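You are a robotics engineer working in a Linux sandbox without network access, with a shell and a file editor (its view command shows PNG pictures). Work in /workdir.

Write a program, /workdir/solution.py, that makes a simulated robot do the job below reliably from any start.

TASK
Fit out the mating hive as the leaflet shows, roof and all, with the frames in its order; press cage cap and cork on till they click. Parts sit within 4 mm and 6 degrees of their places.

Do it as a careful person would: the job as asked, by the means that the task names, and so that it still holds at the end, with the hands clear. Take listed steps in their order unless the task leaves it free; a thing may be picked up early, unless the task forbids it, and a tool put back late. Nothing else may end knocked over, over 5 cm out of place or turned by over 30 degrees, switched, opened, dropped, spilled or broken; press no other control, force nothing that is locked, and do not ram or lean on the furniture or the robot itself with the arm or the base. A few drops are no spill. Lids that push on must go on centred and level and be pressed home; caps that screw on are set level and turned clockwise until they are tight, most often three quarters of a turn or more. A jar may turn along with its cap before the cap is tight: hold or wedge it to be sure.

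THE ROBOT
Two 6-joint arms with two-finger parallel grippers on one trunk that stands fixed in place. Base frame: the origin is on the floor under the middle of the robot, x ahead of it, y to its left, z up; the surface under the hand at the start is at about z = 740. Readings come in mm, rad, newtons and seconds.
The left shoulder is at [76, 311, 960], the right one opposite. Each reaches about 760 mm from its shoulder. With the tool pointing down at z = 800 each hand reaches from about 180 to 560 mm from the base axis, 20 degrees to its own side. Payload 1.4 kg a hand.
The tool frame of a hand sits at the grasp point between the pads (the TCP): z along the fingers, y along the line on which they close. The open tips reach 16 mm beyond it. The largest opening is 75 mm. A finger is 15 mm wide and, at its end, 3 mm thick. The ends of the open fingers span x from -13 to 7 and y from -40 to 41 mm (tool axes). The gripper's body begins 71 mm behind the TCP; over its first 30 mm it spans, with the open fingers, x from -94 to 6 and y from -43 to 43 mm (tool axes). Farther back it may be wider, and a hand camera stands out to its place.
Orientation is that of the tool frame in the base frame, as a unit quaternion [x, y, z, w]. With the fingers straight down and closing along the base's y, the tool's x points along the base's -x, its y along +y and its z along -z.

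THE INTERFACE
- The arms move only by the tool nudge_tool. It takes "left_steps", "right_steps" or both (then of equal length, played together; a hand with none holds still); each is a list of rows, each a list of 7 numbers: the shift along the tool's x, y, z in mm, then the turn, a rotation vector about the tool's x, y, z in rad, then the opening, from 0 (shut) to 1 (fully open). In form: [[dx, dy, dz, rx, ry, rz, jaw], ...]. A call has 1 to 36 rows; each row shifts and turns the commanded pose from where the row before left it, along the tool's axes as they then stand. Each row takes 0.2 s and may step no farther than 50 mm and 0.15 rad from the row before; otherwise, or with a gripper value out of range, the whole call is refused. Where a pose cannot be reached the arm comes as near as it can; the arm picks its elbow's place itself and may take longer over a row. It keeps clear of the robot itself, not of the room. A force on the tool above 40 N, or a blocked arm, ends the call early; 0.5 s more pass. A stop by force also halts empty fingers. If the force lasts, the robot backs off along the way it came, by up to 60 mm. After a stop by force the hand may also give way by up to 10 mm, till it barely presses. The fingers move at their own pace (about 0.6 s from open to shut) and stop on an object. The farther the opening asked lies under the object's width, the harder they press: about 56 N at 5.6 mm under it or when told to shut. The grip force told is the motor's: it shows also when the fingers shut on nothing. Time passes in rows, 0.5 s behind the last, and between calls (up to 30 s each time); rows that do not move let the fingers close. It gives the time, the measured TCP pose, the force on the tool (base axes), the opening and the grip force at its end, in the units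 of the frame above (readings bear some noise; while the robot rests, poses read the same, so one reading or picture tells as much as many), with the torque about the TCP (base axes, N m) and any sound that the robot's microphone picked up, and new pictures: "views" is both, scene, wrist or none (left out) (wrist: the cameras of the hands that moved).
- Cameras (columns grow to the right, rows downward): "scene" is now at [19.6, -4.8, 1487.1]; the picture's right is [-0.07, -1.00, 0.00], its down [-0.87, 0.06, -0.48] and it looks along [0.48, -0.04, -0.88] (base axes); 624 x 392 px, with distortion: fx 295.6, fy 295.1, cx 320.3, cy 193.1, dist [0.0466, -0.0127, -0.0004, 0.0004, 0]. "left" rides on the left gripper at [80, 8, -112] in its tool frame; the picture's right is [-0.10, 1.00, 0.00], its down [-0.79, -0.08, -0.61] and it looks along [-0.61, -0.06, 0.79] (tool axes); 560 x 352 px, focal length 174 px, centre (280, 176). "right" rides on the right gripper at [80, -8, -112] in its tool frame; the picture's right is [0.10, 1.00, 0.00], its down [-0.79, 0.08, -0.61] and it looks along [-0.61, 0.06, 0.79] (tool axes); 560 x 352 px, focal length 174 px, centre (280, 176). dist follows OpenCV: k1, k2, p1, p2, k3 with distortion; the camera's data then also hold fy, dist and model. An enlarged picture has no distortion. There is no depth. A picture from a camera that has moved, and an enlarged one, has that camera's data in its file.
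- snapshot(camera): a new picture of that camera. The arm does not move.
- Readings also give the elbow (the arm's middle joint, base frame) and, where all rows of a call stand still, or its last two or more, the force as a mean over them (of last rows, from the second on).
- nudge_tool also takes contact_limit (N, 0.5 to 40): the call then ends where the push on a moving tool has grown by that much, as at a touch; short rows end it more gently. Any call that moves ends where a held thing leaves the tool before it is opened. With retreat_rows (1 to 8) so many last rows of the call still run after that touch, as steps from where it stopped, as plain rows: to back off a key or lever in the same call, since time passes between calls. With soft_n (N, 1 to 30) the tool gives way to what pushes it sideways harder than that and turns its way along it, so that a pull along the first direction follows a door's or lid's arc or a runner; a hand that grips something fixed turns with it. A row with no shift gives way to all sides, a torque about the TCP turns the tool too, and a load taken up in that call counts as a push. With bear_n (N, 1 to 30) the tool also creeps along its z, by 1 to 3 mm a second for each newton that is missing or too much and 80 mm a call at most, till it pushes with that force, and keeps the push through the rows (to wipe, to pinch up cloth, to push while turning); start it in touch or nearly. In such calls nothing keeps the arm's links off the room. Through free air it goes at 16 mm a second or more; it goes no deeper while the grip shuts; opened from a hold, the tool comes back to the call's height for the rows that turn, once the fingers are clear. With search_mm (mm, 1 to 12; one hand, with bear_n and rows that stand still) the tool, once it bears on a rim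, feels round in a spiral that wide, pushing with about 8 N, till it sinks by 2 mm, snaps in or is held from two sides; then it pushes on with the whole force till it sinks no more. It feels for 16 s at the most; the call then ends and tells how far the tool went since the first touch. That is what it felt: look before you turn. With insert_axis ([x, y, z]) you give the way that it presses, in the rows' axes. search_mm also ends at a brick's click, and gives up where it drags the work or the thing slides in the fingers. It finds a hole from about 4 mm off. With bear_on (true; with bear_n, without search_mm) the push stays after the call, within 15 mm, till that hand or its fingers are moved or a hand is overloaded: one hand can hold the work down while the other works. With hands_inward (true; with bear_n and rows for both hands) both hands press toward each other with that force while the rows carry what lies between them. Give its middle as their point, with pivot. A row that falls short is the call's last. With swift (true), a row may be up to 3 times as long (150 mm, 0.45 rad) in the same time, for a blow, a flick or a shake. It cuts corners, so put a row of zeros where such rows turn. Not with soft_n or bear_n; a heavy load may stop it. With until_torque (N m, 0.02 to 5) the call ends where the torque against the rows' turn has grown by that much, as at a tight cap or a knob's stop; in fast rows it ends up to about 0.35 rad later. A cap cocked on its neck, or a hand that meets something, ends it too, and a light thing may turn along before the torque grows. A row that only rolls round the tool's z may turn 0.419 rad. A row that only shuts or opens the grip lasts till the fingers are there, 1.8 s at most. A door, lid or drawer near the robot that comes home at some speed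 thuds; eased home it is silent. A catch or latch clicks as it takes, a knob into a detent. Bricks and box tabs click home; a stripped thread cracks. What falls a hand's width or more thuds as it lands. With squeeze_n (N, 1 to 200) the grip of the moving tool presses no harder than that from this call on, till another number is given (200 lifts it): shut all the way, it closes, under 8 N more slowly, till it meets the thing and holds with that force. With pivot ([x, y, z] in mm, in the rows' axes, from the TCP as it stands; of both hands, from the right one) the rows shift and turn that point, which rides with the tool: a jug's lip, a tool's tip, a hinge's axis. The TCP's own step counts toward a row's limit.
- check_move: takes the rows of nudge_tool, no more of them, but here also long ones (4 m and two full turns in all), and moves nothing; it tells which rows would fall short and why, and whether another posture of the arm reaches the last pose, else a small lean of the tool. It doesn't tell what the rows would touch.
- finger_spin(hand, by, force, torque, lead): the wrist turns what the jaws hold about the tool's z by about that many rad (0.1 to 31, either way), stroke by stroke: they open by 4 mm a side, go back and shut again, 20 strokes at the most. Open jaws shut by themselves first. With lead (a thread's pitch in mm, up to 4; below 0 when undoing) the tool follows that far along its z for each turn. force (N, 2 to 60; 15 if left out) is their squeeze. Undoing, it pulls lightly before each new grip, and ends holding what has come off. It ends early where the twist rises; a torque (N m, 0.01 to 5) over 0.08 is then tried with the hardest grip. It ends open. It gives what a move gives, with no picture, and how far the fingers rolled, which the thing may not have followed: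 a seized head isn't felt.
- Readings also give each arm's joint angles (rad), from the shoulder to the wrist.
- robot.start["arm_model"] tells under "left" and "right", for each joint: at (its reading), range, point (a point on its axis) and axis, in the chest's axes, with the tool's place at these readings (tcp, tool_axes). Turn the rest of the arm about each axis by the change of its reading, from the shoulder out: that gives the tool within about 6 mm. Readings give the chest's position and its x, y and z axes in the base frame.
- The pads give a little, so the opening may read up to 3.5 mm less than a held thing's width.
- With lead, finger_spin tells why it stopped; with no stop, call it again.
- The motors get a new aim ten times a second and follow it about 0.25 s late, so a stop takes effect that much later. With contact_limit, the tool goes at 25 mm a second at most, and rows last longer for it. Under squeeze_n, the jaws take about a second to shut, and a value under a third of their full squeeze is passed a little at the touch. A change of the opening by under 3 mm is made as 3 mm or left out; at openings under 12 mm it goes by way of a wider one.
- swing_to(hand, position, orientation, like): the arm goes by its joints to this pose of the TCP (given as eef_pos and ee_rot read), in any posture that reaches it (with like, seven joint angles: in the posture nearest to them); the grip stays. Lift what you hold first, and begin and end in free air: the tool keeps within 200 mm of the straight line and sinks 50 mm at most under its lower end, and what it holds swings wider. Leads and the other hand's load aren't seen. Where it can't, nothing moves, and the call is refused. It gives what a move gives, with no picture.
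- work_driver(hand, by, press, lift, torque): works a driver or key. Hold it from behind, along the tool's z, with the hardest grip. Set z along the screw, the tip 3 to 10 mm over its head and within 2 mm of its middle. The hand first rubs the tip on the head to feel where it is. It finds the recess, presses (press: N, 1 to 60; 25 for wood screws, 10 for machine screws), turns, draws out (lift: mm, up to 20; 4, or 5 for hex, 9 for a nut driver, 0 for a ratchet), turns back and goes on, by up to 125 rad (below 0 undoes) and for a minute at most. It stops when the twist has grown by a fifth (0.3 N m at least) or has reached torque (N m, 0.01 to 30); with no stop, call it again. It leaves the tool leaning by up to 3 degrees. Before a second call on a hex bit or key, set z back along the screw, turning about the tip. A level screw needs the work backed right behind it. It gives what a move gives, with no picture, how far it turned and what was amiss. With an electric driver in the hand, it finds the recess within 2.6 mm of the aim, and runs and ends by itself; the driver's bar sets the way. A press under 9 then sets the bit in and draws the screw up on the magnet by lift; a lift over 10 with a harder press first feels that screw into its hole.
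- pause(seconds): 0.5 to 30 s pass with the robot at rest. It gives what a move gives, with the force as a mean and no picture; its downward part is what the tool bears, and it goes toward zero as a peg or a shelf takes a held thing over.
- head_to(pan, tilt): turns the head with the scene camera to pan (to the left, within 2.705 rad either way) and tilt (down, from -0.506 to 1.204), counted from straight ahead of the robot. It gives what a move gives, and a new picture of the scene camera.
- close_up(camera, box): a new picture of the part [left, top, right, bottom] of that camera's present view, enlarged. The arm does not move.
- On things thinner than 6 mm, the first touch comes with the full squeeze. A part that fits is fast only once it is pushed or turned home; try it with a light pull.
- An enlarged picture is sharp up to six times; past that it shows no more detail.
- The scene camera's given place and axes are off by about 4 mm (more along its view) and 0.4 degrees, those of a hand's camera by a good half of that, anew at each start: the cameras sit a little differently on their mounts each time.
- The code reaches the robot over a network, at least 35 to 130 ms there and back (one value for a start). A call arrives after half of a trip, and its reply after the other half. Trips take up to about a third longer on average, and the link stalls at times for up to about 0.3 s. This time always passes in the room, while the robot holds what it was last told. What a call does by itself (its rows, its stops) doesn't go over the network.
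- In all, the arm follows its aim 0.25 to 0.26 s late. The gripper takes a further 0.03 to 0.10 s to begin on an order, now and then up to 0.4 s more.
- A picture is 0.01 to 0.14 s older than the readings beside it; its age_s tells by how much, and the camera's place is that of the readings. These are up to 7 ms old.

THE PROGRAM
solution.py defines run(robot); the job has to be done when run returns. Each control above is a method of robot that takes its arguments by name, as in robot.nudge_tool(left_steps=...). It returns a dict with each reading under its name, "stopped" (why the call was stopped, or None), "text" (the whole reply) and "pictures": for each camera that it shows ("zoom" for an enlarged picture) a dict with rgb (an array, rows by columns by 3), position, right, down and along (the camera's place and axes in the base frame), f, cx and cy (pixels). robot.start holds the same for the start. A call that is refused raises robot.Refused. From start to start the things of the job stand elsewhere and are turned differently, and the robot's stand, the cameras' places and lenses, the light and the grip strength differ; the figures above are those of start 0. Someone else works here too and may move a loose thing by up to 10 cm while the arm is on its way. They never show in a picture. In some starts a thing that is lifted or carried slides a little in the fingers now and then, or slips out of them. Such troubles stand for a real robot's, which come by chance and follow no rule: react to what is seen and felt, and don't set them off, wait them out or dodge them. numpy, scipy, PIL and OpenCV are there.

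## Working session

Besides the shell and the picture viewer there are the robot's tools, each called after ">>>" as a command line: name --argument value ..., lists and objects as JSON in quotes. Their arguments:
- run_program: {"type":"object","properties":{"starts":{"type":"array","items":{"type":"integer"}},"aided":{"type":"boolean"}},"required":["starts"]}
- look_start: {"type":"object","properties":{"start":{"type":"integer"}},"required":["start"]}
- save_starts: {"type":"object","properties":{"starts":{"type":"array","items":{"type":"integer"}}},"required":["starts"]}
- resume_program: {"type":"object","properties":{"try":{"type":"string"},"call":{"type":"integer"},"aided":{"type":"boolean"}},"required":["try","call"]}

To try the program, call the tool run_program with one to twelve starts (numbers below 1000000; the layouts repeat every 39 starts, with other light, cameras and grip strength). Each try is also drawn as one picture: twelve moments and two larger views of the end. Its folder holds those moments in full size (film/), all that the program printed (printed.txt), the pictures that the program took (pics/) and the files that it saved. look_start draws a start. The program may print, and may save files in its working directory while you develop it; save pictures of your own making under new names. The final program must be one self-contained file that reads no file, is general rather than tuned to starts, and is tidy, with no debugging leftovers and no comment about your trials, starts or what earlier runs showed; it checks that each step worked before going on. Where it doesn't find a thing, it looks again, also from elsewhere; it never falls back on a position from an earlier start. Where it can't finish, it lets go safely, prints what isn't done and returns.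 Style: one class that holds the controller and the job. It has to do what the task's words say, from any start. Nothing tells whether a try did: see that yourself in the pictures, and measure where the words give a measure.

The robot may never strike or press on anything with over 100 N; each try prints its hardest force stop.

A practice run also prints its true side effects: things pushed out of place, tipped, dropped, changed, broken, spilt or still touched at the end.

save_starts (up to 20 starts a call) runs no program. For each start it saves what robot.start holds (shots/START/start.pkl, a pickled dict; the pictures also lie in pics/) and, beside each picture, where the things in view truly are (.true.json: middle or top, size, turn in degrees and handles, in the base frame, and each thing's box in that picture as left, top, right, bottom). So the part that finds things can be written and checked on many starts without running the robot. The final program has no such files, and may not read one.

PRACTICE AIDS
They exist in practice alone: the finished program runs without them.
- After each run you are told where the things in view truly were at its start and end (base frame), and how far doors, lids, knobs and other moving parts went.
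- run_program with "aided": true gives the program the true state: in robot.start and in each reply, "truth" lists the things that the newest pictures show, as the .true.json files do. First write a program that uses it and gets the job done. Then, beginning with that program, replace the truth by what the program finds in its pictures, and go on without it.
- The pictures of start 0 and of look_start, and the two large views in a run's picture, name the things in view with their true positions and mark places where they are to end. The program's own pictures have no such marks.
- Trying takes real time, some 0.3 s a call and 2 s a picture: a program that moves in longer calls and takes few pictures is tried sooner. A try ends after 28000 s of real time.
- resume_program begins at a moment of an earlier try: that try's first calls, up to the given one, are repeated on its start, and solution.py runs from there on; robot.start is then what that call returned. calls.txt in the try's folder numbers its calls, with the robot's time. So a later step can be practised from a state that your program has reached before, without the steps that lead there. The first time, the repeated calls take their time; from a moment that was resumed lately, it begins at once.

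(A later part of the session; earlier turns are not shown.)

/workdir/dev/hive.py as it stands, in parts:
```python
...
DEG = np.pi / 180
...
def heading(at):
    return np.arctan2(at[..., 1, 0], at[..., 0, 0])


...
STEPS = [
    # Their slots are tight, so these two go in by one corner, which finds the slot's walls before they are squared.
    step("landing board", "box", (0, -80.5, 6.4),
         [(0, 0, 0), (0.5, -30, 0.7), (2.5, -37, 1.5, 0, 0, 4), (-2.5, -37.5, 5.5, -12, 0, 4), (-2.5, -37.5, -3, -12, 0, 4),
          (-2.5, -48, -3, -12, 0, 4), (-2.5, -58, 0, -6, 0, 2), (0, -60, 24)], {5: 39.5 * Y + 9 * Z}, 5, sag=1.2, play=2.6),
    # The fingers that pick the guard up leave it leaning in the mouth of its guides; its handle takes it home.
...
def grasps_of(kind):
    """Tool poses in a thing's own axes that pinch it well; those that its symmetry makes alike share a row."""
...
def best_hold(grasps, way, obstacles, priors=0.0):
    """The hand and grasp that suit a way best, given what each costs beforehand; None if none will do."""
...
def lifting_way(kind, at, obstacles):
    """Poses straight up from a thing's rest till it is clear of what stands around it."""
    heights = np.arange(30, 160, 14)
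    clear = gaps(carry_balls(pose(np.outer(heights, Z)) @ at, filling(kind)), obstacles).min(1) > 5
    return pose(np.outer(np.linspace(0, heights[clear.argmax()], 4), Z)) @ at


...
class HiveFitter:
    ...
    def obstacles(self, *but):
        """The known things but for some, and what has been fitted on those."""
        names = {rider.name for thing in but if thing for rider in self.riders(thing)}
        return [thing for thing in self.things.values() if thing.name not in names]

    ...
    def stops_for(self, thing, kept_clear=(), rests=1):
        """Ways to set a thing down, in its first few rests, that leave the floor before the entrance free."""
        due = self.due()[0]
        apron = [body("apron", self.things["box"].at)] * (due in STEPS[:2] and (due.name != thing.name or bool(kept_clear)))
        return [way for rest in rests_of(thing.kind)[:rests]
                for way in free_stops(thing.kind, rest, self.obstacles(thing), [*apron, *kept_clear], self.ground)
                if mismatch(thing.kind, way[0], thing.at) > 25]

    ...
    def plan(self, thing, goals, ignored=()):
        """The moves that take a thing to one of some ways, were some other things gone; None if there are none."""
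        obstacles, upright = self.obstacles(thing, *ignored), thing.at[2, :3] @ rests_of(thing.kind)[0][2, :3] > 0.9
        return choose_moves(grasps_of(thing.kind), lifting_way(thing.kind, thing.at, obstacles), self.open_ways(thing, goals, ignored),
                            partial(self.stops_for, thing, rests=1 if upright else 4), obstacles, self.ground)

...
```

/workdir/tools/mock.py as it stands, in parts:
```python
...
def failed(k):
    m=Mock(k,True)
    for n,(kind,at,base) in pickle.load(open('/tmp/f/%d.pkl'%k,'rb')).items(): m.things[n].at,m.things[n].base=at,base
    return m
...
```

```bash
cd /workdir/tools; python3 -c "
import cv2,numpy as np
im=[cv2.imread('/tmp/f/%d.png'%k) for k in (1,11,16,36)]
cv2.imwrite('/tmp/m.png',np.vstack([np.hstack(im[:2]),np.hstack(im[2:])]))
print(im[0].shape)"; cat top.py; cat ../src/30_shapes.py
```

```text
(319, 588, 3)
from data import *
def top(things,extra=(),balls=(),k=.7,title=''):
    im=np.full((int(760*k),int(1400*k),3),235,np.uint8); P=lambda p:np.c_[(700-p[:,1])*k,(860-p[:,0])*k].round().astype(np.int32)
    col={'yellow':(60,190,210),'wood':(130,180,210),'ply':(150,190,215),'oak':(90,130,170),'dark':(50,60,80),'green':(60,140,40),'white':(255,255,255),'red':(30,30,220),'steel':(150,150,150),'zinc':(160,150,140),'paper':(250,250,250),'lemon':(0,240,240),'orange':(0,130,250),'brown':(30,60,100),'cork':(120,160,200),'comb':(30,80,120),'table':(200,200,255),'black':(0,0,0)}
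    names=list(COLOURS); items=[(carry(t.at,p.corners),col[names[p.paint]]) for t in [*things,*extra] for p in t.shape.pieces]
    for c,co in sorted(items,key=lambda e:e[0][:,2].max()):
        h=cv2.convexHull(P(c)); cv2.fillConvexPoly(im,h,co); cv2.polylines(im,[h],True,(0,0,0),1)
    for b in np.reshape(balls,(-1,4)): cv2.circle(im,tuple(map(int,P(b[None])[0])),max(1,int(b[3]*k)),(255,0,0),1)
    for h in HANDS:
        for r in (520,690): cv2.circle(im,tuple(map(int,P(shoulder(h)[None])[0])),int(r*k),(180,180,180),1)
    cv2.putText(im,title,(5,15),0,.5,(0,0,0)); return im
# ---------------------------------------------------------------- shapes of the things
# A shape is a list of convex pieces. Its origin lies in the middle of its foot.

# Lightness and two hues of a face that looks up, counted from the table's; then how much each varies.
COLOURS = {
    "table": (0, 0, 0, 0.22, 0.035, 0.04), "yellow": (0.45, -0.18, 0.13, 0.33, 0.05, 0.09),
    "wood": (0.45, -0.09, -0.05, 0.22, 0.035, 0.045), "ply": (0.46, -0.14, -0.1, 0.22, 0.035, 0.04),
    "oak": (0.22, -0.03, 0.01, 0.25, 0.04, 0.05), "dark": (-0.45, 0.01, -0.1, 0.3, 0.07, 0.08),
    "comb": (-0.5, 0, 0.15, 0.4, 0.1, 0.12), "green": (0, -0.8, -0.25, 0.4, 0.2, 0.07),
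    "white": (0.7, -0.28, -0.29, 0.33, 0.04, 0.05), "red": (-0.1, 0.63, -0.01, 0.22, 0.22, 0.11),
    "cork": (0.43, -0.08, -0.04, 0.17, 0.035, 0.045), "steel": (0.33, -0.21, -0.22, 0.42, 0.09, 0.11),
    "zinc": (0.32, -0.32, -0.33, 0.25, 0.04, 0.05), "paper": (0.7, -0.26, -0.26, 0.3, 0.04, 0.05),
    "lemon": (0.5, -0.16, 0.35, 0.16, 0.05, 0.12), "orange": (0.17, 0.42, 0.29, 0.16, 0.13, 0.13),
    "brown": (-0.38, 0.03, -0.05, 0.22, 0.05, 0.06), "black": (-1.0, -0.05, -0.1, 0.55, 0.15, 0.15)}
SIDE_SHADE = np.array([-0.45, 0.07, 0.09])
PAINT = {name: number for number, name in enumerate(COLOURS)}


def piece(corners, colour):
    corners = np.array(corners, float)
    equations = ConvexHull(corners).equations
    planes = equations[np.unique(equations.round(4) + 0.0, axis=0, return_index=True)[1]]
    touches = np.abs(corners @ planes[:, :3].T + planes[:, 3]) < 0.01
    edges = [(corners[i], corners[j], *planes[touches[i] & touches[j], :3][:2])
             for i in range(len(corners)) for j in range(i) if (touches[i] & touches[j]).sum() > 1]
    low, high = corners.min(0), corners.max(0)
    return Record(corners=corners, planes=planes, edges=np.array(edges), paint=PAINT[colour],
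                  middle=(low + high) / 2, half=(high - low) / 2, round=len(corners) > 16)


def block(xs, ys, zs, colour):
    return [piece(list(product(*[(-v, v) if np.isscalar(v) else v for v in (xs, ys)], zs)), colour)]


def pair(xs, ys, zs, colour, axis):
    """A block and its mirror image across an axis."""
    first = block(xs, ys, zs, colour)
    return first + [piece(first[0].corners * (1 - 2 * axis), colour)]


def drum(rings, colour):
    angles = np.arange(20) * 18 * DEG
    return [piece([(r * np.cos(a), r * np.sin(a), z) for z, r in rings for a in angles], colour)]


def sheet(xs, ys, zs, hole_xs, hole_ys, colour):
    """A board with a square hole."""
    return (block((xs[0], hole_xs[0]), ys, zs, colour) + block((hole_xs[1], xs[1]), ys, zs, colour)
            + block(hole_xs, (ys[0], hole_ys[0]), zs, colour) + block(hole_xs, (hole_ys[1], ys[1]), zs, colour))


def comb_frame(label):
    return (block(9.5, 73, (84, 94), "wood") + block(9.5, 53, (0, 8), "wood") + block(7, 53, (8, 84), "comb")
            + pair(9.5, (53, 59), (0, 84), "wood", Y) + block(9, 34.5, (94, 94.1), label))


def shape(pieces):
    corners = np.concatenate([p.corners for p in pieces])
    low, high = corners.min(0), corners.max(0)
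    return Record(pieces=pieces, edges=np.concatenate([p.edges for p in pieces]),
                  hull=corners[ConvexHull(corners).vertices], middle=(low + high) / 2, half=(high - low) / 2,
                  middles=np.array([p.middle for p in pieces]), halves=np.array([p.half for p in pieces]),
                  round=np.array([p.round for p in pieces]))


TEETH = [(x - 5.5, x + 5.5) for x in -97.7 + 35.1 * np.arange(5)] + [(101, 104.6)]
CAGE_SLOT, CORK_HOLE, PLY = (-27.5, -38.4), (75.0, 38.6), 6.0

SHAPES = {name: shape(pieces) for name, pieces in {
    "box": (block(119, 80, (16, 28), "yellow") + block(46, 80, (0, 6), "oak")
            + pair((46, 119), 80, (0, 16), "yellow", X) + pair((104.6, 119), 80, (28, 135), "yellow", X)
            + pair(104.6, (74.5, 80), (121, 135), "yellow", Y) + block(104.6, (65.5, 80), (28, 121), "yellow")
            + block(104.6, (-80, -65.5), (39, 121), "yellow") + pair((30, 104.6), (-80, -65.5), (28, 39), "yellow", X)
            + pair((34, 48), (-89, -86.5), (19, 62.5), "oak", X) + pair((41.4, 48), (-86.5, -80), (19, 62.5), "oak", X)
            + [tooth for xs in TEETH for tooth in pair(xs, (65.8, 74.5), (121, 129), "steel", Y)]),
    "guard": (block(40, (-4, 0), (0, 56), "steel") + block(6, (-26, -4), (38, 56), "steel")
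              + [piece([(x + 4.2 * np.cos(a), y, 8 + 4.2 * np.sin(a)) for a in np.arange(0.5, 8) * np.pi / 4
                        for y in (-4.1, 0.1)], "black") for x in range(-24, 25, 12)]),
    "landing board": block(45, 39.5, (0, 9), "wood") + block(7, (-37, -23), (9, 26), "wood"),
    "foundation frame": comb_frame("lemon"),
    "brood frame": comb_frame("brown"),
    "honey frame": comb_frame("orange"),
    "feeder": (pair((19.5, 23), 58, (0, 94), "green", X) + pair(19.5, (54.5, 58), (0, 94), "green", Y)
               + pair(23, (58, 73), (84, 94), "green", Y) + block(19.5, 54.5, (0, 3), "green")),
    "float": block(17, 52, (0, 7.5), "oak") + drum([(7.5, 5.7), (84, 5.7)], "wood"),
    "crown board": (pair(119, (72.5, 80), (PLY, 30), "wood", Y) + pair((111.5, 119), 72.5, (PLY, 30), "wood", X)
                    + block(111.5, 5.5, (PLY, 28), "wood")
                    + sheet((-119, 119), (-80, 0), (0, PLY), CAGE_SLOT[0] + np.array([-6.5, 6.5]),
                            CAGE_SLOT[1] + np.array([-17.8, 17.8]), "ply")
                    + sheet((-119, 119), (0, 80), (0, PLY), CORK_HOLE[0] + np.array([-12.5, 12.5]),
                            CORK_HOLE[1] + np.array([-12.5, 12.5]), "ply")),
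    "cage": block(6, 17, (0, 56), "white") + block(9, 20, (56, 65), "white") + drum([(65, 5.7), (73, 5.7)], "white"),
    "cap": drum([(0, 9.5), (12, 9.5)], "red"),
    "cork": drum([(0, 12), (8, 12)], "cork") + drum([(8, 17.9), (22, 17.9), (24, 16.6)], "cork"),
    "roof": (block(129, 90, (0, 42), "yellow") + block(129.5, 90.5, (42, 45), "zinc")
             + block(59, 8.5, (45, 66), "wood")),
    "rack": (block(125, 74, (0, 6), "dark") + pair(125, (63, 74), (84, 94), "dark", Y)
             + pair((115, 125), (63, 74), (6, 84), "dark", X) + pair((115, 125), (-74, -63), (6, 84), "dark", X)),
    "parts block": (block(50, 45, (0, 24), "dark") + block(41, (19, 25), (24, 24.1), "black")
                    + block(18.5, (-26.5, -13), (24, 24.1), "black")),
    "leaflet": [piece([(x, *corner) for x in (-210, 210) for corner in ((0, 0), (0, 297), (239, 121))], "paper")],
    "apron": block(60, (-200, -80), (0, 100), "table"),
    "hand": (block((-95, 15), 48, (-110, -50), "dark") + block((-40, 10), 30, (-50, 16), "dark")
             + block((0, 105), 28, (-140, -95), "dark") + block((-90, 0), 45, (-280, -110), "dark")),
    "berth": block(205, 165, (0, 100), "table"),
    "heap": block(90, 90, (-300, 0), "dark"),
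    "robot": (block((-200, 196), 416, (872, 888), "dark") + pair((-20, 140), (220, 380), (888, 1000), "dark", Y)
              + block((-80, 70), 70, (888, 1600), "dark") + block((-200, 160), 440, (820, 888), "dark")),
}.items()}
FRAMES = ("foundation frame", "honey frame", "brood frame")
SHAPES |= {kind + " top": shape([part for part in SHAPES[kind].pieces if part.middle[2] > 84]) for kind in FRAMES}

SYMMETRY = {"box": 1, "guard": 1, "landing board": 1, "crown board": 1, "leaflet": 1, "parts block": 1, "cap": 24, "cork": 24}


def likenesses(kind):
    """The turns about its own upright axis that leave a thing as it was."""
    count = SYMMETRY.get(kind, 2)
    return spin(Z, np.arange(count) * 2 * np.pi / count)


def nearest(kind, at, other):
    """Of the poses in which a thing looks the same, the one that is turned most like another pose."""
    alike = at @ likenesses(kind)
    return alike[np.linalg.norm(turn_of(alike @ inverse(other)), axis=1).argmin()]


def full_turn(kind, at):
    """The least turn about the upright that leaves a thing in a pose as it was."""
    return 2 * np.pi / (len(likenesses(kind)) if abs(at[2, 2]) > 0.99 else 1)


def resting(kind, up):
    """A thing on the table with one of its own directions pointing up."""
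    at = pose(turn=unit(np.cross(up, Z) + 1e-6 * X) * np.arccos(np.clip(up[2], -1, 1)))
    at[:3, 3] = -carry(at, SHAPES[kind].middle) * [1, 1, 0]
    at[2, 3] = TABLE - carry(at, SHAPES[kind].hull)[:, 2].min()
    return at


def unlike(kind, ups, angle):
    """A thing on the table in those of some attitudes that differ from each other by an angle or more."""
    kept = []
    for up in ups:
        if all((carry(likenesses(kind), up) @ other).max() < np.cos(angle) for other in kept):
            kept.append(up)
    return [resting(kind, up) for up in kept]


@cache
def rests_of(kind):
    """The ways in which a thing lies firmly on the table; it usually stands, and is set down, in the first."""
    form, lean = SHAPES[kind], {"guard": 60, "leaflet": -26.8}.get(kind, 0) * DEG
    masses = form.halves.prod(1)
    rocking = carry(spin(Z, np.arange(8) * 45 * DEG) @ spin(X, 13 * DEG), Z)

    def height(ups):
        return ((masses @ form.middles / masses.sum() - form.hull) @ ups.T).max(0)

    ups = sorted(-ConvexHull(form.hull).equations[:, :3], key=height)
    firm = [up for up in ups if height(rocking @ resting(kind, up)[:3, :3]).min() > height(up)]
    return unlike(kind, [carry(spin(X, -lean), Z), *firm], 15 * DEG)


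def leanings(kind):
    """Attitudes all round, for a thing that lies propped on others."""
    return unlike(kind, unit(np.random.default_rng(0).normal(size=(600, 3))), 22 * DEG)


def lies_firmly(thing):
    ups = carry(likenesses(thing.kind), thing.at[2, :3])
    return max((ups @ rest[2, :3]).max() for rest in rests_of(thing.kind)) > np.cos(1.5 * DEG)


def body(kind, at, name=None):
    return Record(kind=kind, name=name or kind, shape=SHAPES[kind], at=at, base=None)


def among(thing, others):
    return any(thing is other for other in others)


def is_small(thing):
    return np.linalg.norm(thing.shape.half) < 75


def middle_of(thing):
    return carry(thing.at, thing.shape.middle)


def corners_of(thing):
    return carry(thing.at, thing.shape.hull)
```

View /tmp/m.png

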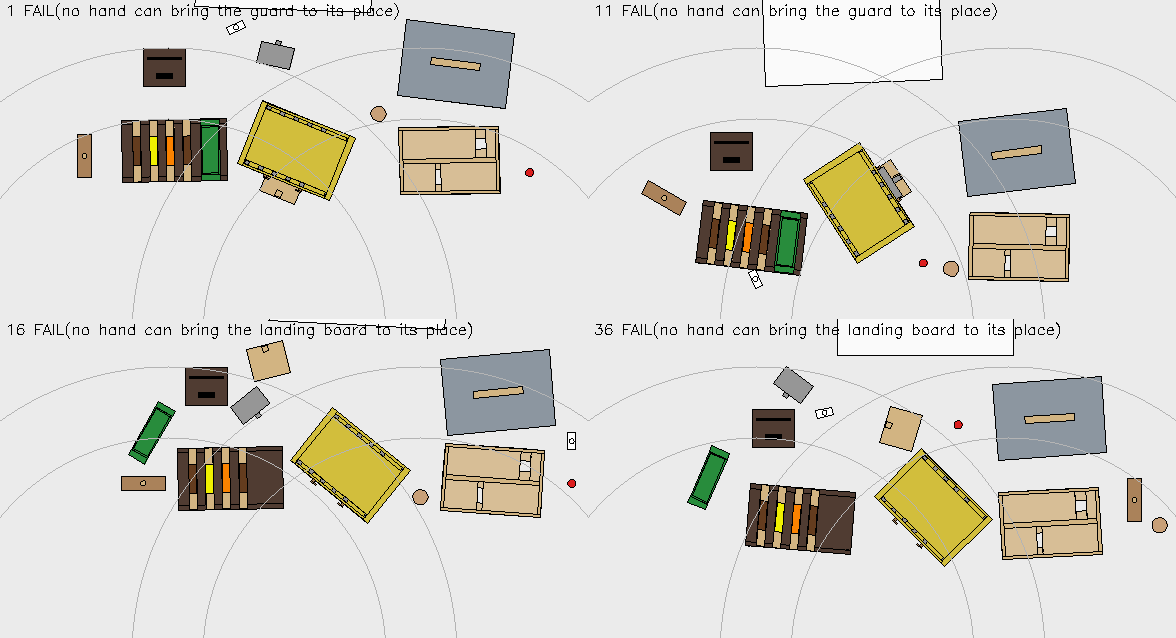

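```bash
cd /workdir/tools; export OMP_NUM_THREADS=1; cat > /tmp/d36.py <<'E'
from mock import *
m=failed(36); th=m.things['landing board']; part=STEPS[0]; box=m.things['box']
print(box.at[:3,3], heading(box.at)/DEG)
G=grasps_of(th.kind); obs=m.obstacles(th)
way=box.at@part.way
h=best_hold(G,way,obs); print('seat',h and (h.hand,h.cost))
lw=lifting_way(th.kind,th.at,obs); h=best_hold(G,lw,obs); print('lift',h and (h.hand,h.cost))
st=m.stops_for(th); print(len(st), np.unique(np.array([s[0,:2,3].round() for s in st]),axis=0))
for s in st[::6]:
    print(s[0,:2,3].round(), [ (lambda h:h and round(h.cost,1))(best_hold(G,s,obs,np.array([[0],[np.inf]])[::d])) for d in (1,-1)])
print(m.plan(th,[way]))
E
cp /tmp/d36.py d_.py; time python3 d_.py
```

```text
[ 411.49 -120.76  740.  ] -134.99999999999994
seat ('right', np.float64(14.95277236437541))
lift ('left', np.float64(6.245747988315019))
148 [[ 310.    0.]
 [ 330.  480.]
 [ 350.  400.]
 [ 530.  120.]
 [ 550.  500.]
 [ 570.   40.]
 [ 590. -640.]
 [ 610.  380.]
 [ 630.  -20.]
 [ 630.  480.]
 [ 670. -640.]
 [ 670.  -80.]
 [ 670.   40.]
 [ 670.  420.]
 [ 690. -180.]]
[330. 480.] [np.float64(0.9), None]
[330. 480.] [np.float64(0.9), None]
[570.  40.] [np.float64(2.6), None]
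[570.  40.] [np.float64(1.5), None]
[630. 480.] [None, None]
[630. 480.] [np.float64(3.6), None]
[530. 120.] [np.float64(1.2), np.float64(9.3)]
[530. 120.] [np.float64(1.0), None]
[350. 400.] [np.float64(0.9), None]
[350. 400.] [np.float64(1.2), None]
[670. 420.] [np.float64(7.8), None]
[670. 420.] [np.float64(3.3), None]
[ 590. -640.] [None, None]
[ 590. -640.] [None, np.float64(4.5)]
[630. -20.] [None, None]
[630. -20.] [np.float64(5.1), None]
[670. -80.] [None, None]
[670. -80.] [None, None]
[ 670. -640.] [None, None]
[ 670. -640.] [None, None]
[610. 380.] [np.float64(2.1), None]
[670.  40.] [None, None]
[670.  40.] [np.float64(4.9), None]
[ 690. -180.] [None, None]
[ 690. -180.] [None, None]
None
real	0m2.076s
user	0m1.308s
sys	0m0.718s
```

```bash
cd /workdir; cat src/68_control.py src/70_robot.py
```

```text
# ---------------------------------------------------------------- steering a soft arm
# An arm's error has 18 parts: each joint's fixed offset and passing drift, then its camera's shift and turn.

SLACK = np.array([0.25, 1.1, 0.9, 1.1, 0.8, 0.85]) * DEG  # how far friction holds each joint behind its aim
JUMP = np.array([0.1, 0.17, 0.2, 0.27, 0.13, 0.12]) * DEG  # how unevenly each joint slips
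MOST_LEAD = 5 * DEG  # how far an aim may run ahead of a joint that is held back
STIFFNESS = np.array([80e3, 80e3, 80e3, 10e3, 10e3, 10e3])  # N mm a rad
DRIFT = 0.4 * DEG
ERROR_SPREADS = np.r_[np.array([1.0, 1.8, 2.0, 2.2, 2.0, 2.2]) * DEG, np.full(6, DRIFT), 2, 2, 2, np.full(3, 0.3 * DEG)]
JOINT_CHOICES = np.array(list(product((0, 1), repeat=6)), float)


def joints_of(reply, hand):
    q, side = reply[hand + "_joint angles"], SIDE[hand]
    return np.array([-side * q[0], q[1], q[3], q[4], side * (q[5] - np.pi / 2), -side * q[6]])


def new_arm(hand, start):
    q = joints_of(start, hand)
    usual = solve(hand, pose((400, 150 * SIDE[hand], 820), (0, np.pi, 0)))[0]
    tip = np.c_[point_rates(hand, usual, forward(hand, usual)[:3, 3])[:3], np.zeros((3, 12))]
    return Record(hand=hand, q=q, aim=q, slack=SLACK, jump=JUMP, sag=np.zeros(6), jaw=FULL_OPENING, opening=FULL_OPENING,
                  mount=inverse(forward(hand, q)) @ camera_pose(start["pictures"][hand]), error=np.zeros(18),
                  doubt=np.linalg.inv(np.diag(ERROR_SPREADS ** -2.0) + tip.T @ tip / 7 ** 2), table=TABLE_TONE,
                  lens=view_of(start["pictures"][hand], pose()), parked=False, calibrated=False,
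                  held=None, width=0.0, grip=None, first_grip=None, origin=None, way_out=[])


def offsets_of(arm):
    return arm.error[:6] + arm.error[6:12]


def tool_of(arm):
    return forward(arm.hand, arm.q + offsets_of(arm))


def eye_of(arm):
    return tool_of(arm) @ arm.mount @ pose(arm.error[12:15], arm.error[15:])


def note_posture(arm, q):
    """Takes new joint readings; the drift of a joint that has moved is no longer known."""
    kept = np.r_[np.ones(6), np.exp(-np.abs(q - arm.q) / 0.15), np.ones(6)]
    arm.q, arm.error = q, arm.error * kept
    arm.doubt = arm.doubt * np.outer(kept, kept) + np.diag((1 - kept ** 2) * DRIFT ** 2 + (0.015 * ERROR_SPREADS) ** 2)


def eye_play(arm):
    """The twists by which a hand's camera may be off, and the arm's error that goes with each."""
    joints = joint_twists(arm.hand, arm.q + offsets_of(arm))
    rates = np.c_[joints, joints, freedoms(eye_of(arm), np.ones(6))]
    twists = np.linalg.cholesky(rates @ arm.doubt @ rates.T)
    return twists, np.linalg.solve(twists, rates @ arm.doubt).T


def point_rates(hand, q, point):
    """How each joint shifts a point that rides on the tool, and how it turns the tool."""
    twists = joint_twists(hand, q)
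    return np.r_[twists[:3] + np.cross(twists[3:].T, point).T, twists[3:]]


def within_limits(aims, margin=0.012):
    return np.clip(aims, np.maximum(JOINT_LOW + margin, [-9, -9, ELBOW_CRANK + 0.1, -9, -9, -9]), JOINT_HIGH - margin)


def postures_for(arm, tools):
    """Postures that bring the TCP to the places of some poses, turned as near to them as the joints allow."""
    reached = tools
    for _ in range(5):
        reached = np.concatenate([reached[..., :3], tools[..., 3:]], -1)
        postures = within_limits(solve(arm.hand, reached)[0] - offsets_of(arm), 0.035) + offsets_of(arm)
        reached = forward(arm.hand, postures)
    misses = inverse(tools) @ reached
    if np.linalg.norm(misses[:, :3, 3], axis=1).max() > 8 or np.linalg.norm(turn_of(misses), axis=1).max() > 14 * DEG:
        raise RuntimeError(f"the {arm.hand} arm doesn't reach")
    return postures


def rows_through(poses, jaw):
    """Rows for nudge_tool that lead through poses."""
    rows = []
    for start, end in zip(poses, poses[1:]):
        count = int(max(np.linalg.norm(end[:3, 3] - start[:3, 3]) / 48, np.linalg.norm(turn_of(inverse(start) @ end)) / 0.145))
        marks = between(start, end, np.linspace(0, 1, count + 2))
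        steps = inverse(marks[:-1]) @ marks[1:]
        rows += np.c_[steps[:, :3, 3], turn_of(steps), np.full(count + 1, jaw / FULL_OPENING)].tolist()
    return rows


def paced(hand, path, speed):
    """A posture for each row along a path, at a speed in mm a row, easing in and out."""
    lengths = np.r_[0, np.cumsum(span(hand, path[:-1], path[1:]) + 1e-6)]
    tools = forward(hand, path)
    travel = max(np.linalg.norm(np.diff(tools[:, :3, 3], axis=0), axis=1).sum(), 0.6 * lengths[-1])
    count = int(travel / speed) + 2
    strides = np.minimum(np.arange(count) + 0.8, np.arange(count)[::-1] + 0.5).clip(max=2.5)
    marks = np.cumsum(strides) / strides.sum() * lengths[-1]
    return np.array([np.interp(marks, lengths, angles) for angles in path.T]).T


def aims_for(arm, path):
    """Aims that run ahead of a path by as much as friction holds the joints back; and how each joint ends."""
    reached, senses = arm.q, [np.zeros(6)]
    for q in path:
        moved = np.abs(q - reached) > 0.0014
        senses.append(np.where(moved, np.sign(q - reached), senses[-1]))
        reached = np.where(moved, q, reached)
    senses = np.array(senses[1:] + senses[-1:])
    leads = np.where(senses == 0, 0.6 * (arm.aim - arm.q - arm.sag), senses * arm.slack)
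    leads[0] *= 0.75
    return np.r_[[arm.q], path] + arm.sag + leads, senses[-1]


def give(hand, q, wrench):
    """How far the aim must lie beyond a posture for the tool to exert a wrench."""
    return wrench @ joint_twists(hand, q) / STIFFNESS


def no_loads(tools):
    return np.zeros((len(tools), 6))


def clicked(heard):
    return "snap" in heard or "click" in heard


def correction(arm, goal, point, weights):
    """The weighted miss of a point on the tool, and the turns and the aim that mend it with the joints that suit best."""
    at = tool_of(arm)
    miss = weights @ np.r_[carry(goal, point) - carry(at, point), turn_of(goal @ inverse(at))]
    rates = weights @ point_rates(arm.hand, arm.q + offsets_of(arm), carry(at, point))
    chosen = rates * JOINT_CHOICES[:, None]
    turns = np.linalg.solve(np.swapaxes(chosen, 1, 2) @ chosen + 60 * np.eye(6), (miss @ chosen)[..., None])[..., 0]
    senses, lead = np.sign(turns), (arm.aim - arm.q - arm.sag).clip(-MOST_LEAD, MOST_LEAD)
    leads = np.where(senses == 0, 0.6 * lead, np.where(lead * senses > 0.6 * arm.slack, lead, 0.7 * senses * arm.slack))
    aims = arm.q + turns + arm.sag + leads
    possible = turns + (within_limits(aims) - aims) * JOINT_CHOICES
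    left = ((miss - possible @ rates.T) ** 2).sum(1) + 0.5 * JOINT_CHOICES @ ((rates * arm.jump) ** 2).sum(0)
    best = 1 + left[1:].argmin()
    return Record(miss=np.linalg.norm(miss), turns=turns[best], aim=aims[best])


def miss_weights(axis, along, radius):
    """Weights for a miss: less along an axis than across it, and a turn counts by how far it moves a radius."""
    weights = np.diag([1.0, 1, 1, radius, radius, radius])
    weights[:3, :3] -= (1 - along) * np.outer(axis, axis)
    return weights


# ---------------------------------------------------------------- the controller and the job

PARKING = {hand: pose((130, 560 * side, 1000), (0, np.pi, 0)) for hand, side in SIDE.items()}
OVERVIEW = np.array([(300, 640, TABLE), (300, -660, TABLE), (190, 0, TABLE), (800, 0, TABLE + 90)])
TABLE_SPOTS = np.array(list(product(np.arange(230, 830, 25), np.arange(-575.0, 576, 25))))
LARGE = ("box", "roof", "crown board", "leaflet", "foundation frame", "honey frame", "brood frame", "second brood frame",
         "rack", "feeder", "parts block")
SMALL = ("cap", "cork", "landing board", "float", "cage", "guard")
FAIR_STEREO = 0.3
DITHERS = np.array([(0, 0), (-1.6, 0.6), (1.2, -1.1), (-2, -1.3)])  # shifts of the aim along the camera's sight and across it
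PARTS = ("box", *(part.name for part in STEPS))
KINDS = {name: name for name in LARGE + SMALL} | {part.name: part.kind for part in STEPS}


class HiveFitter:
    """Keeps track of the arms and of the things on the table, and fits out the hive.

    A move that goes wrong raises RuntimeError; the job then frees its hands, looks again and plans anew.
    """

    def __init__(self, robot):
        self.robot = robot
        self.arms = {hand: new_arm(hand, robot.start) for hand in HANDS}
        self.head = None
        self.things = {}
        self.lost = {}
        self.ground = None
        self.at_hand = None
        self.fetched = []
        self.rack_slid = False
        self.clicked = set()
        self.heard = ""
        self.dice = np.random.default_rng(0)
        grasps_of.cache_clear()
        strokes_of.cache_clear()

    def obstacles(self, *but):
        """The known things but for some, and what has been fitted on those."""
        names = {rider.name for thing in but if thing for rider in self.riders(thing)}
        return [thing for thing in self.things.values() if thing.name not in names]

    def riders(self, base):
        """A thing and all that has been fitted on it."""
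        return [base] + [rider for thing in self.things.values() if thing.base == base.name for rider in self.riders(thing)]

    def shift(self, thing, at):
        change = at @ inverse(thing.at)
        for rider in self.riders(thing):
            rider.at = change @ rider.at

    def follow(self, arm, grip):
        if arm.held:
            self.shift(arm.held, tool_of(arm) @ grip)

    def forget(self, thing):
        """Drops what was known of a thing; the arms keep off the place where it was last till it is found."""
        for rider in self.riders(thing):
            del self.things[rider.name]
            self.lost[rider.name] = heap_of(rider, self.obstacles())
            self.clicked.discard(rider.name)

    # ------------------------------------------------------------ moving

    def order(self, control, **arguments):
        """Calls one of the robot's controls and takes in the readings."""
        try:
            reply = getattr(self.robot, control)(**arguments)
        except self.robot.Refused as refusal:
            raise RuntimeError(f"{control} was refused: {refusal}") from refusal
        for hand, arm in self.arms.items():
            if hand + "_opening" in reply:
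                note_posture(arm, joints_of(reply, hand))
                arm.opening = reply[hand + "_opening"]
                self.follow(arm, arm.grip)
        self.heard += "".join(line for line in reply.get("text", "").splitlines() if line.startswith("heard"))
        return reply

    def swing(self, arm, aim):
        at = forward(arm.hand, aim)
        self.order("swing_to", hand=arm.hand, position=at[:3, 3].tolist(),
                   orientation=Rotation.from_matrix(at[:3, :3]).as_quat().tolist())
        arm.aim = aim

    def relax(self, arm):
        """Sets an arm's aim to where it is, so that it presses on nothing."""
        self.swing(arm, within_limits(arm.q + arm.sag))

    def nudge(self, arm, aims, **options):
        aims = within_limits(aims)
        rows = rows_through(forward(arm.hand, np.r_[[arm.aim], aims]), arm.jaw)
        arm.aim, arm.parked = aims[-1], False
        for first in range(0, len(rows), 36):
            reply = self.order("nudge_tool", **{arm.hand + "_steps": rows[first:first + 36]}, **options)
            if reply["stopped"] or "out of reach" in reply["text"]:
                arm.aim = arm.q
                self.relax(arm)
                raise RuntimeError(f"the {arm.hand} arm was {reply['stopped'] or 'short of its aim'}")

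    def drive(self, arm, path, speed, loads=None):
        """Leads an arm along postures. loads gives the wrenches for tool poses in touch; in free air it learns its lag."""
        start = arm.q
        path = paced(arm.hand, np.r_[[start], path - offsets_of(arm)], speed)
        aims, senses = aims_for(arm, path)
        if loads:
            path = np.r_[[start], path] + offsets_of(arm)
            aims += [give(arm.hand, q, wrench) for q, wrench in zip(path, loads(forward(arm.hand, path)))]
        self.nudge(arm, aims)
        if not loads:
            if span(arm.hand, arm.q, path[-1]) > 45 + 35 * bool(arm.held):
                self.relax(arm)
                raise RuntimeError(f"the {arm.hand} arm is held back")
            lag = (arm.aim - arm.q - arm.sag - senses * arm.slack) * (senses * (arm.q - start) > 0.03)
            arm.slack = (arm.slack + 0.1 * senses * lag).clip(0.5 * SLACK, 2 * SLACK)
            arm.sag = arm.sag + (0.5 if arm.held else 0.1) * lag

    def glide(self, arm, poses, speed=12, loads=None):
        """Leads the tool in straight lines through poses."""
        corners = [tool_of(arm), *poses]
        line = np.concatenate([between(a, b, np.linspace(0, 1, 7)[1:]) for a, b in zip(corners, corners[1:])])
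        self.drive(arm, postures_for(arm, line), speed, loads)

    def settle(self, arm, goal, point, weights, within, tries=5):
        """Corrects the arm till a point on the tool is where the goal would put it."""
        for _ in range(tries):
            start, mend = arm.q, correction(arm, goal, point, weights)
            if mend.miss < within:
                return
            self.nudge(arm, [(arm.aim + mend.aim) / 2, mend.aim])
            moved = (arm.q - start) * np.sign(mend.turns)
            arm.jump = np.where(moved > 0.001, np.maximum(JUMP, (arm.jump + moved - np.abs(mend.turns)) / 2), arm.jump)

    def clearance(self, arm, postures):
        """How far an arm and its load would stay, in each of some postures, from all that they must keep off."""
        own, tools = hand_balls(arm.hand, max(arm.opening, arm.jaw)), forward(arm.hand, postures)
        as_read = off_robot(carry_balls(forward(arm.hand, postures - offsets_of(arm)), own))
        if arm.held:
            own = np.r_[own, carry_balls(arm.grip, filling(arm.held.kind))]
        balls = np.concatenate([carry_balls(tools, own), arm_balls(arm.hand, postures)[..., 3:, :]], -2)
        margins = [gaps(balls, [*self.obstacles(arm.held), *self.lost.values()]).min(-1), over_table(balls),
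                   off_robot(balls), as_read, (780 - np.abs(balls[..., 1]) - balls[..., 3]).min(-1)]
        if arm.held:
            margins.append(-10 - off_table(carry(tools @ arm.grip, [arm.held.shape.middle]), self.ground))
        return np.min(margins, axis=0)

    def travel(self, arm, goal, opening=None):
        """Takes the tool through free air to a pose, the other arm out of its way."""
        if goal is not PARKING[arm.hand]:
            self.park(self.arms[OTHER[arm.hand]])
        arm.jaw = arm.jaw if opening is None else min(opening, FULL_OPENING)
        end, clearance = postures_for(arm, goal[None])[0], partial(self.clearance, arm)
        for _ in range(3):
            path = find_path(arm.hand, arm.q + offsets_of(arm), end, clearance, self.dice)
            if path is not None:
                return self.thread(arm, np.concatenate([np.linspace(a, b, 13)[1:] for a, b in zip(path, path[1:])]))
            if not self.edge_away(arm):
                break
        raise RuntimeError(f"the {arm.hand} arm finds no way")

    def thread(self, arm, path):
        """Leads an arm along a path; before a narrow end it looks where it truly is, and slows down."""
        margins, speed = self.clearance(arm, path), 26 if arm.held else 34
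        roomy = np.flatnonzero(margins > 18)
        if margins[-1] < 10 and len(roomy):
            self.drive(arm, path[:roomy[-1] + 1], speed)
            self.look(arm)
            path, speed = path[roomy[-1] + 1:], 12
        self.drive(arm, path, speed)

    def edge_away(self, arm):
        """Moves an arm a little, to where it has more room; tells whether there is such a place."""
        start = arm.q + offsets_of(arm)
        nearby = within_limits(arm.q + 0.05 * self.dice.normal(size=(500, 6)), 0.05) + offsets_of(arm)
        margins = self.clearance(arm, np.linspace(start, nearby, 4))
        best = margins.sum(0).argmax()
        if margins[-1, best] < margins[0, best] + 2:
            return False
        self.drive(arm, nearby[[best]], 6, no_loads)
        return True

    def park(self, arm):
        if not arm.parked:
            self.travel(arm, PARKING[arm.hand])
            arm.parked = True

    def set_jaws(self, arm, opening):
        arm.jaw = min(opening, FULL_OPENING)
        self.nudge(arm, [arm.aim] * 2)
```

```bash
cd /workdir; cat src/75_handle.py src/20_arm.py
```

```text
    # ------------------------------------------------------------ taking and putting

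    def reach_in(self, arm, goal, weights):
        """Brings the open fingers straight to a pose; where they meet something, draws them back. Tells whether they got there."""
        self.settle(arm, goal @ BACKING[2], 8 * Z, weights, 1.6, 4)
        for back in (22, 11, 0):
            target = goal @ pose(-back * Z)
            self.glide(arm, [target], 6, no_loads)
            if (inverse(target) @ tool_of(arm))[2, 3] < -7:
                self.relax(arm)
                self.glide(arm, [tool_of(arm) @ pose((back - 26) * Z)], 6, no_loads)
                return False
            if back > 20:
                self.settle(arm, target, 8 * Z, weights, 2, 2)
        return True

    def pinch(self, thing, move):
        """Brings the fingers round a thing and shuts them."""
        arm, self.at_hand = self.arms[move.hand], (grasps_of(thing.kind), move.tool)
        self.travel(arm, thing.at @ move.tool @ BACKING[-1], move.openings[0])
        self.sight(arm, thing)
        weights = miss_weights((thing.at @ move.tool)[:3, 2], 0.7, 25)
        self.glide(arm, [thing.at @ move.tool @ BACKING[2]])
        self.settle(arm, thing.at @ move.tool @ BACKING[2], 8 * Z, weights, 2.5, 2)
        for _ in range(3):
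            self.sight(arm, thing, focus=around(thing.at @ move.tool, 45))
            goal = thing.at @ move.tool
            if self.reach_in(arm, roomiest(goal, arm.hand, arm.jaw, self.obstacles()), weights):
                break
        else:
            raise RuntimeError(f"the fingers meet something by the {thing.name}")
        self.settle(arm, goal, 8 * Z, weights, 1.6, 3)
        self.set_jaws(arm, 0)
        if abs(arm.opening - move.width + 1) > min(3.5, move.width / 2 + 0.5):
            raise RuntimeError(f"the {thing.name} isn't between the fingers")
        return arm

    def take(self, thing, move):
        """Grasps a thing and lifts it clear."""
        arm = self.pinch(thing, move)
        off = inverse(tool_of(arm)) @ thing.at @ move.tool
        thing.base = None
        arm.held, arm.width, arm.origin, arm.way_out = thing, arm.opening, move, []
        arm.grip = arm.first_grip = pose(off[:3, 3] * [1, 0, 1], turn_of(off) * Y) @ inverse(move.tool)
        if len(move.leave) > 1:
            self.glide(arm, pose(move.leave[1:, :3, 3] - move.leave[0, :3, 3]) @ tool_of(arm))
        return arm

    def let_go(self, arm, opening):
        """Opens the fingers and draws them back."""
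        self.relax(arm)
        arm.held = None
        self.set_jaws(arm, opening)
        arm.sag, arm.jump = np.zeros(6), JUMP
        back = tool_of(arm) @ BACKING
        balls = carry_balls(back, hand_balls(arm.hand, arm.opening))
        margins = np.min([gaps(balls, self.obstacles(), 2.0).min(1), off_robot(balls) - 8, over_table(balls)], axis=0)
        free = np.minimum.accumulate((solve(arm.hand, back)[1] > -0.03) & (margins > margins[0] - 3))
        if free[1]:
            self.glide(arm, back[free][1:])

    def feed(self, arm, at, point, lag=5.5):
        """Brings the held thing to a pose, in short strides at first; gives how far a point of it has stayed behind."""
        goal, point = at @ inverse(arm.grip), carry(arm.grip, point)
        way = carry(goal, point) - carry(tool_of(arm), point)
        length, weights = np.linalg.norm(way), miss_weights(Z, 1, max(np.linalg.norm(arm.held.shape.half), 40))

        def behind(target):
            return (carry(target, point) - carry(tool_of(arm), point)) @ unit(way)

        for done in [*(done for done in (3, 6, 9, 12) if done < length - 2), length]:
            target = pose((done - length) * unit(way)) @ goal
            if behind(target) > 14:
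                self.glide(arm, [pose(-4 * unit(way)) @ target], 8, no_loads)
            for _ in range(2 * int(behind(target) < 16)):
                self.nudge(arm, np.linspace(arm.aim, correction(arm, target, point, weights).aim, 3)[1:])
                if behind(target) < lag - 1.3:
                    break
            else:
                break
        return behind(goal)

    def press(self, arm, force, till_click):
        """Pushes with the fingers, harder and harder up to a force; not if they slide on what they hold."""
        start, postures, height = arm.aim, arm.q + offsets_of(arm), tool_of(arm)[2, 3]
        for newtons in np.arange(np.linalg.norm(force), 0, -6)[::-1]:
            if till_click and (clicked(self.heard) or arm.held and height - tool_of(arm)[2, 3] > 6):
                break
            aim = start + give(arm.hand, postures, wrench_at(tool_of(arm)[:3, 3], newtons * unit(force)))
            try:
                self.nudge(arm, [(arm.aim + aim) / 2, aim, aim])
            except RuntimeError:
                break

    def click_home(self, arm, part):
        """Presses on the top of a part that hasn't clicked yet, with the shut fingers."""
        if not clicked(self.heard):
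            self.set_jaws(arm, 0)
            tool, base = tool_of(arm), self.things[part.base]
            tip = np.array([np.clip(-45 * tool[2, 0], -4.5, 4.5), 0, 15.5])
            for height in (25, 12, 9):
                top = carry(base.at @ part.seat, 2 * SHAPES[part.kind].middle)
                goal = pose(top + height * Z - carry(tool, tip)) @ tool
                self.glide(arm, [goal], 8)
                self.settle(arm, goal, tip, miss_weights(Z, 0.5, 10), 1.5, 3)
                if height > 10:
                    self.look(arm, unsure=base)
            self.glide(arm, [pose(-9 * Z) @ goal], 4, no_loads)
            self.press(arm, -36 * Z, True)
            self.relax(arm)
            self.glide(arm, [pose(30 * Z) @ goal])
        if not clicked(self.heard):
            raise RuntimeError(f"the {part.name} doesn't click")
        self.clicked.add(part.name)

    def set_down(self, arm, way, opening):
        """Puts the held thing on the table, or back where it was."""
        thing = arm.held
        self.travel(arm, way[-1] @ inverse(arm.grip))
        for attempt in range(3):
            if attempt:
                self.relax(arm)
                self.glide(arm, [way[-1] @ inverse(arm.grip)], 8, no_loads)
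            self.look(arm, with_head=bool(attempt))
            self.settle(arm, way[-1] @ inverse(arm.grip), carry(arm.grip, thing.shape.middle), miss_weights(Z, 0.3, 60), 2.5, 3)
            if self.feed(arm, pose(-2.5 * Z) @ way[0], thing.shape.middle) < 11:
                break
        self.let_go(arm, opening)
        thing.at = pose((middle_of(thing) - carry(way[0], thing.shape.middle)) * [1, 1, 0]) @ way[0]
        self.sight(arm, thing)

    def line_up(self, arm, target, at, point, weights, within):
        """Looks and corrects till a point of the held thing stays where a pose in a target's axes wants it."""
        for turn in range(4):
            goal, tip = target.at @ at @ inverse(arm.grip), carry(arm.grip, point)
            if turn and correction(arm, goal, tip, weights).miss < 1.3 * within:
                break
            self.settle(arm, goal, tip, weights, within if turn else 2.5)
            if turn < 3:
                focus = np.r_[corners_of(arm.held), around(arm.held.at @ pose(point), 40)]
                self.look(arm, focus, with_head=True, unsure=target)

    def insert(self, arm, part, way, gates, engaged):
        """Brings the held part in along its way (in its base's axes); where it catches, it is drawn back and aimed anew."""
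        thing, base, radius = arm.held, self.things[part.base], np.linalg.norm(arm.held.shape.half[:2])
        outward = base.at[:3, :3] @ part.outward
        sideways = unit(np.cross(base.at[:3, :3].T @ tool_of(arm)[:3, :3] @ CAMERA_SIGHT, part.outward))
        dithers = pose(DITHERS @ [np.cross(part.outward, sideways), sideways])
        weights, home = miss_weights(outward, 0.4, max(radius, 15)), np.allclose(way[0, :3, 3], part.seat[:3, 3], atol=1)
        self.heard, arm.way_out = "", base.at @ way
        for gate in sorted(gates, reverse=True):
            point, beyond = gates[gate], max([other for other in gates if other < gate], default=0)
            target = self.things[part.guide] if part.guide and beyond else base
            marks = way if target is base else inverse(SEATS[target.name]) @ way
            for attempt, dither in enumerate(dithers):
                if attempt:
                    depth = (carry(target.at @ marks[gate], point) - carry(thing.at, point)) @ outward
                    self.relax(arm)
                    self.glide(arm, [pose(depth * outward) @ tool_of(arm)], 8, no_loads)
                elif engaged:
                    squared = base.at @ way[0]
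                    squared[:3, 3] += carry(thing.at, point) - carry(squared, point)
                    self.glide(arm, [squared @ inverse(arm.grip)], 4, no_loads)
                elif gate == max(gates):
                    self.glide(arm, [target.at @ marks[gate] @ inverse(arm.grip)], 8, no_loads)
                if attempt or not engaged:
                    self.line_up(arm, target, dither @ marks[gate], point, weights, 1.5 if radius > 120 or beyond else 1.0)
                    if gate > beyond + 1:
                        self.glide(arm, target.at @ dither @ marks[gate - 1:beyond:-1] @ inverse(arm.grip), 3, no_loads)
                end = marks[beyond] if beyond else pose(-1.5 * part.outward) @ dither @ marks[0]
                if self.feed(arm, target.at @ end, point, part.lag) < part.lag:
                    break
            else:
                raise RuntimeError(f"the {thing.name} doesn't go in")
        if home:
            self.press(arm, -part.push * outward, part.push == CLICKING_PUSH)
        if part.name == "crown board":
            self.line_up(arm, base, way[0], 0 * Z, miss_weights(Z, 0, radius), 1.2)
# ---------------------------------------------------------------- the arms

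SIDE = {"left": 1, "right": -1}
OTHER = {"left": "right", "right": "left"}
UPPER_ARM, FOREARM, WRIST_LINK, ELBOW_CRANK = 264.0, 252.25, 74.0, 0.24
WRIST_TO_TCP = np.array([44, 0, 166.3])
JOINT_LOW = np.array([-2.5, -1.536, 0.035, -1.536, -1.536, -2.059])
JOINT_HIGH = np.array([2.5, 2.059, 3.054, 1.536, 1.536, 2.059])
FULL_OPENING = 75.0


def shoulder(hand):
    return np.array([60, 300 * SIDE[hand], 960.0])


def arm_points(hand, q):
    """Shoulder, elbow and the two wrist joints for joint angles (yaw, shoulder, elbow, pitch, lean, roll)."""
    upper = np.pi / 2 - q[..., 1]
    slopes = np.stack([0 * upper, upper, upper + ELBOW_CRANK - q[..., 2], upper - q[..., 2] - q[..., 3]], -1)
    lengths = np.array([20, UPPER_ARM, FOREARM, WRIST_LINK])
    out, up = np.cumsum(lengths * np.cos(slopes), -1), np.cumsum(lengths * np.sin(slopes), -1)
    return shoulder(hand) + np.stack([out * np.cos(q[..., :1]), out * np.sin(q[..., :1]), up], -1)


def forward(hand, q):
    """Tool pose for joint angles."""
    at = (spin(Z, q[..., 0]) @ spin(Y, q[..., 1] + q[..., 2] + q[..., 3] - np.pi) @ spin(X, q[..., 4])
          @ spin(Y, np.pi) @ spin(Z, q[..., 5]))
    at[..., :3, 3] = arm_points(hand, q)[..., 3, :] + at[..., :3, :3] @ WRIST_TO_TCP
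    return at


def solve(hand, at):
    """Joint angles for a tool pose, and the room (rad) they leave to the nearest limit; below 0 if out of reach."""
    axes = at[..., :3, :3]
    wrist = at[..., :3, 3] - axes @ WRIST_TO_TCP - shoulder(hand)
    yaw = np.arctan2(wrist[..., 1], wrist[..., 0])
    cos, sin = np.cos(yaw)[..., None], np.sin(yaw)[..., None]
    ahead, aside = cos * axes[..., 0, :] + sin * axes[..., 1, :], cos * axes[..., 1, :] - sin * axes[..., 0, :]
    slope = np.arctan2(axes[..., 2, 2], ahead[..., 2])
    out = np.hypot(wrist[..., 0], wrist[..., 1]) - 20 - WRIST_LINK * np.cos(slope)
    up = wrist[..., 2] - WRIST_LINK * np.sin(slope)
    stretch = (out ** 2 + up ** 2 - UPPER_ARM ** 2 - FOREARM ** 2) / (2 * UPPER_ARM * FOREARM)
    bend = np.arccos(stretch.clip(-1, 1))
    upper = np.arctan2(up, out) + np.arctan2(FOREARM * np.sin(bend), UPPER_ARM + FOREARM * np.cos(bend))
    q = np.stack([yaw, np.pi / 2 - upper, bend + ELBOW_CRANK, wrap(upper - bend - ELBOW_CRANK - slope),
                  np.arcsin(aside[..., 2].clip(-1, 1)), np.arctan2(aside[..., 0], aside[..., 1])], -1)
    return q, np.minimum(np.minimum(q - JOINT_LOW, JOINT_HIGH - q).min(-1), 1.2 * (1 - stretch))


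def joint_twists(hand, q):
    """The twist (base axes, as columns) that each joint gives the tool."""
    at, (base, elbow, pitch, wrist) = forward(hand, q), arm_points(hand, q)
    aside = np.array([-np.sin(q[0]), np.cos(q[0]), 0])
    axes = np.array([Z, aside, aside, aside, np.cross(aside, unit(pitch - wrist)), at[:3, 2]])
    return np.c_[np.cross([shoulder(hand), base, elbow, pitch, wrist, wrist], axes), axes].T


FINGER = [(x, z, radius) for z, radius, xs in (
    (14.5, 1.5, (4.5, 0, -4.5)), (7, 2, (4, -4, -13)), (-1, 2.7, (3.5, -5, -14, -22)), (-10, 4.2, (2, -9, -20, -30)),
    (-21, 6.8, (0, -13, -26, -39)), (-33, 9.5, (-3, -20, -37, -54)), (-48, 12, (-5, -24, -44, -64, -84))) for x in xs]
HAND = np.array([(x, side * radius, z, radius) for x, z, radius in FINGER for side in (1, -1)]
                + [(x, y, -69, 14) for x in (-6, -31, -57, -82) for y in (-30, 0, 30)]
                + [(-44, 0, z, 32) for z in (-100, -135, -166)] + [(x, 0, -117, 9) for x in (0, 20, 40, 60)]
                + [(-82, 0, -92, 16), (81, 8, -116, 18)], float)
PARTING = np.outer(np.r_[[0.5, -0.5] * len(FINGER), np.zeros(len(HAND) - 2 * len(FINGER))], [0, 1, 0, 0])


def hand_balls(hand, opening):
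    """Balls (x, y, z, radius; tool axes) that fill the fingers, the gripper's body and its camera."""
    return (HAND + np.multiply.outer(opening, PARTING)) * [1, SIDE[hand], 1, 1]


def arm_balls(hand, q):
    """Balls (base frame) that fill the links from the shoulder to the wrist, and the motor that stands out there."""
    points = arm_points(hand, q)
    aside = np.stack([-np.sin(q[..., 0]), np.cos(q[..., 0]), 0 * q[..., 0]], -1)
    motor = points[..., 3, :] + 68 * np.cross(aside, unit(points[..., 2, :] - points[..., 3, :]))
    points = np.concatenate([points, motor[..., None, :]], -2)
    along = [(0, 0.3, 42), (0, 0.55, 42), (0, 0.8, 42), (0, 1, 48), (1, 0.2, 45), (1, 0.4, 42), (1, 0.6, 40),
             (1, 0.8, 38), (1, 1, 42), (2, 0.6, 38), (3, 0.5, 36), (3, 1, 38)]
    link, share, radius = (np.array(column) for column in zip(*along))
    middle = points[..., link, :] + share[:, None] * (points[..., link + 1, :] - points[..., link, :])
    return np.concatenate([middle, np.broadcast_to(radius[:, None], middle.shape[:-1] + (1,))], -1)


def carry_balls(at, balls):
    middle = carry(at, balls[..., :3])
    return np.concatenate([middle, np.broadcast_to(balls[..., 3:], middle.shape[:-1] + (1,))], -1)
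```

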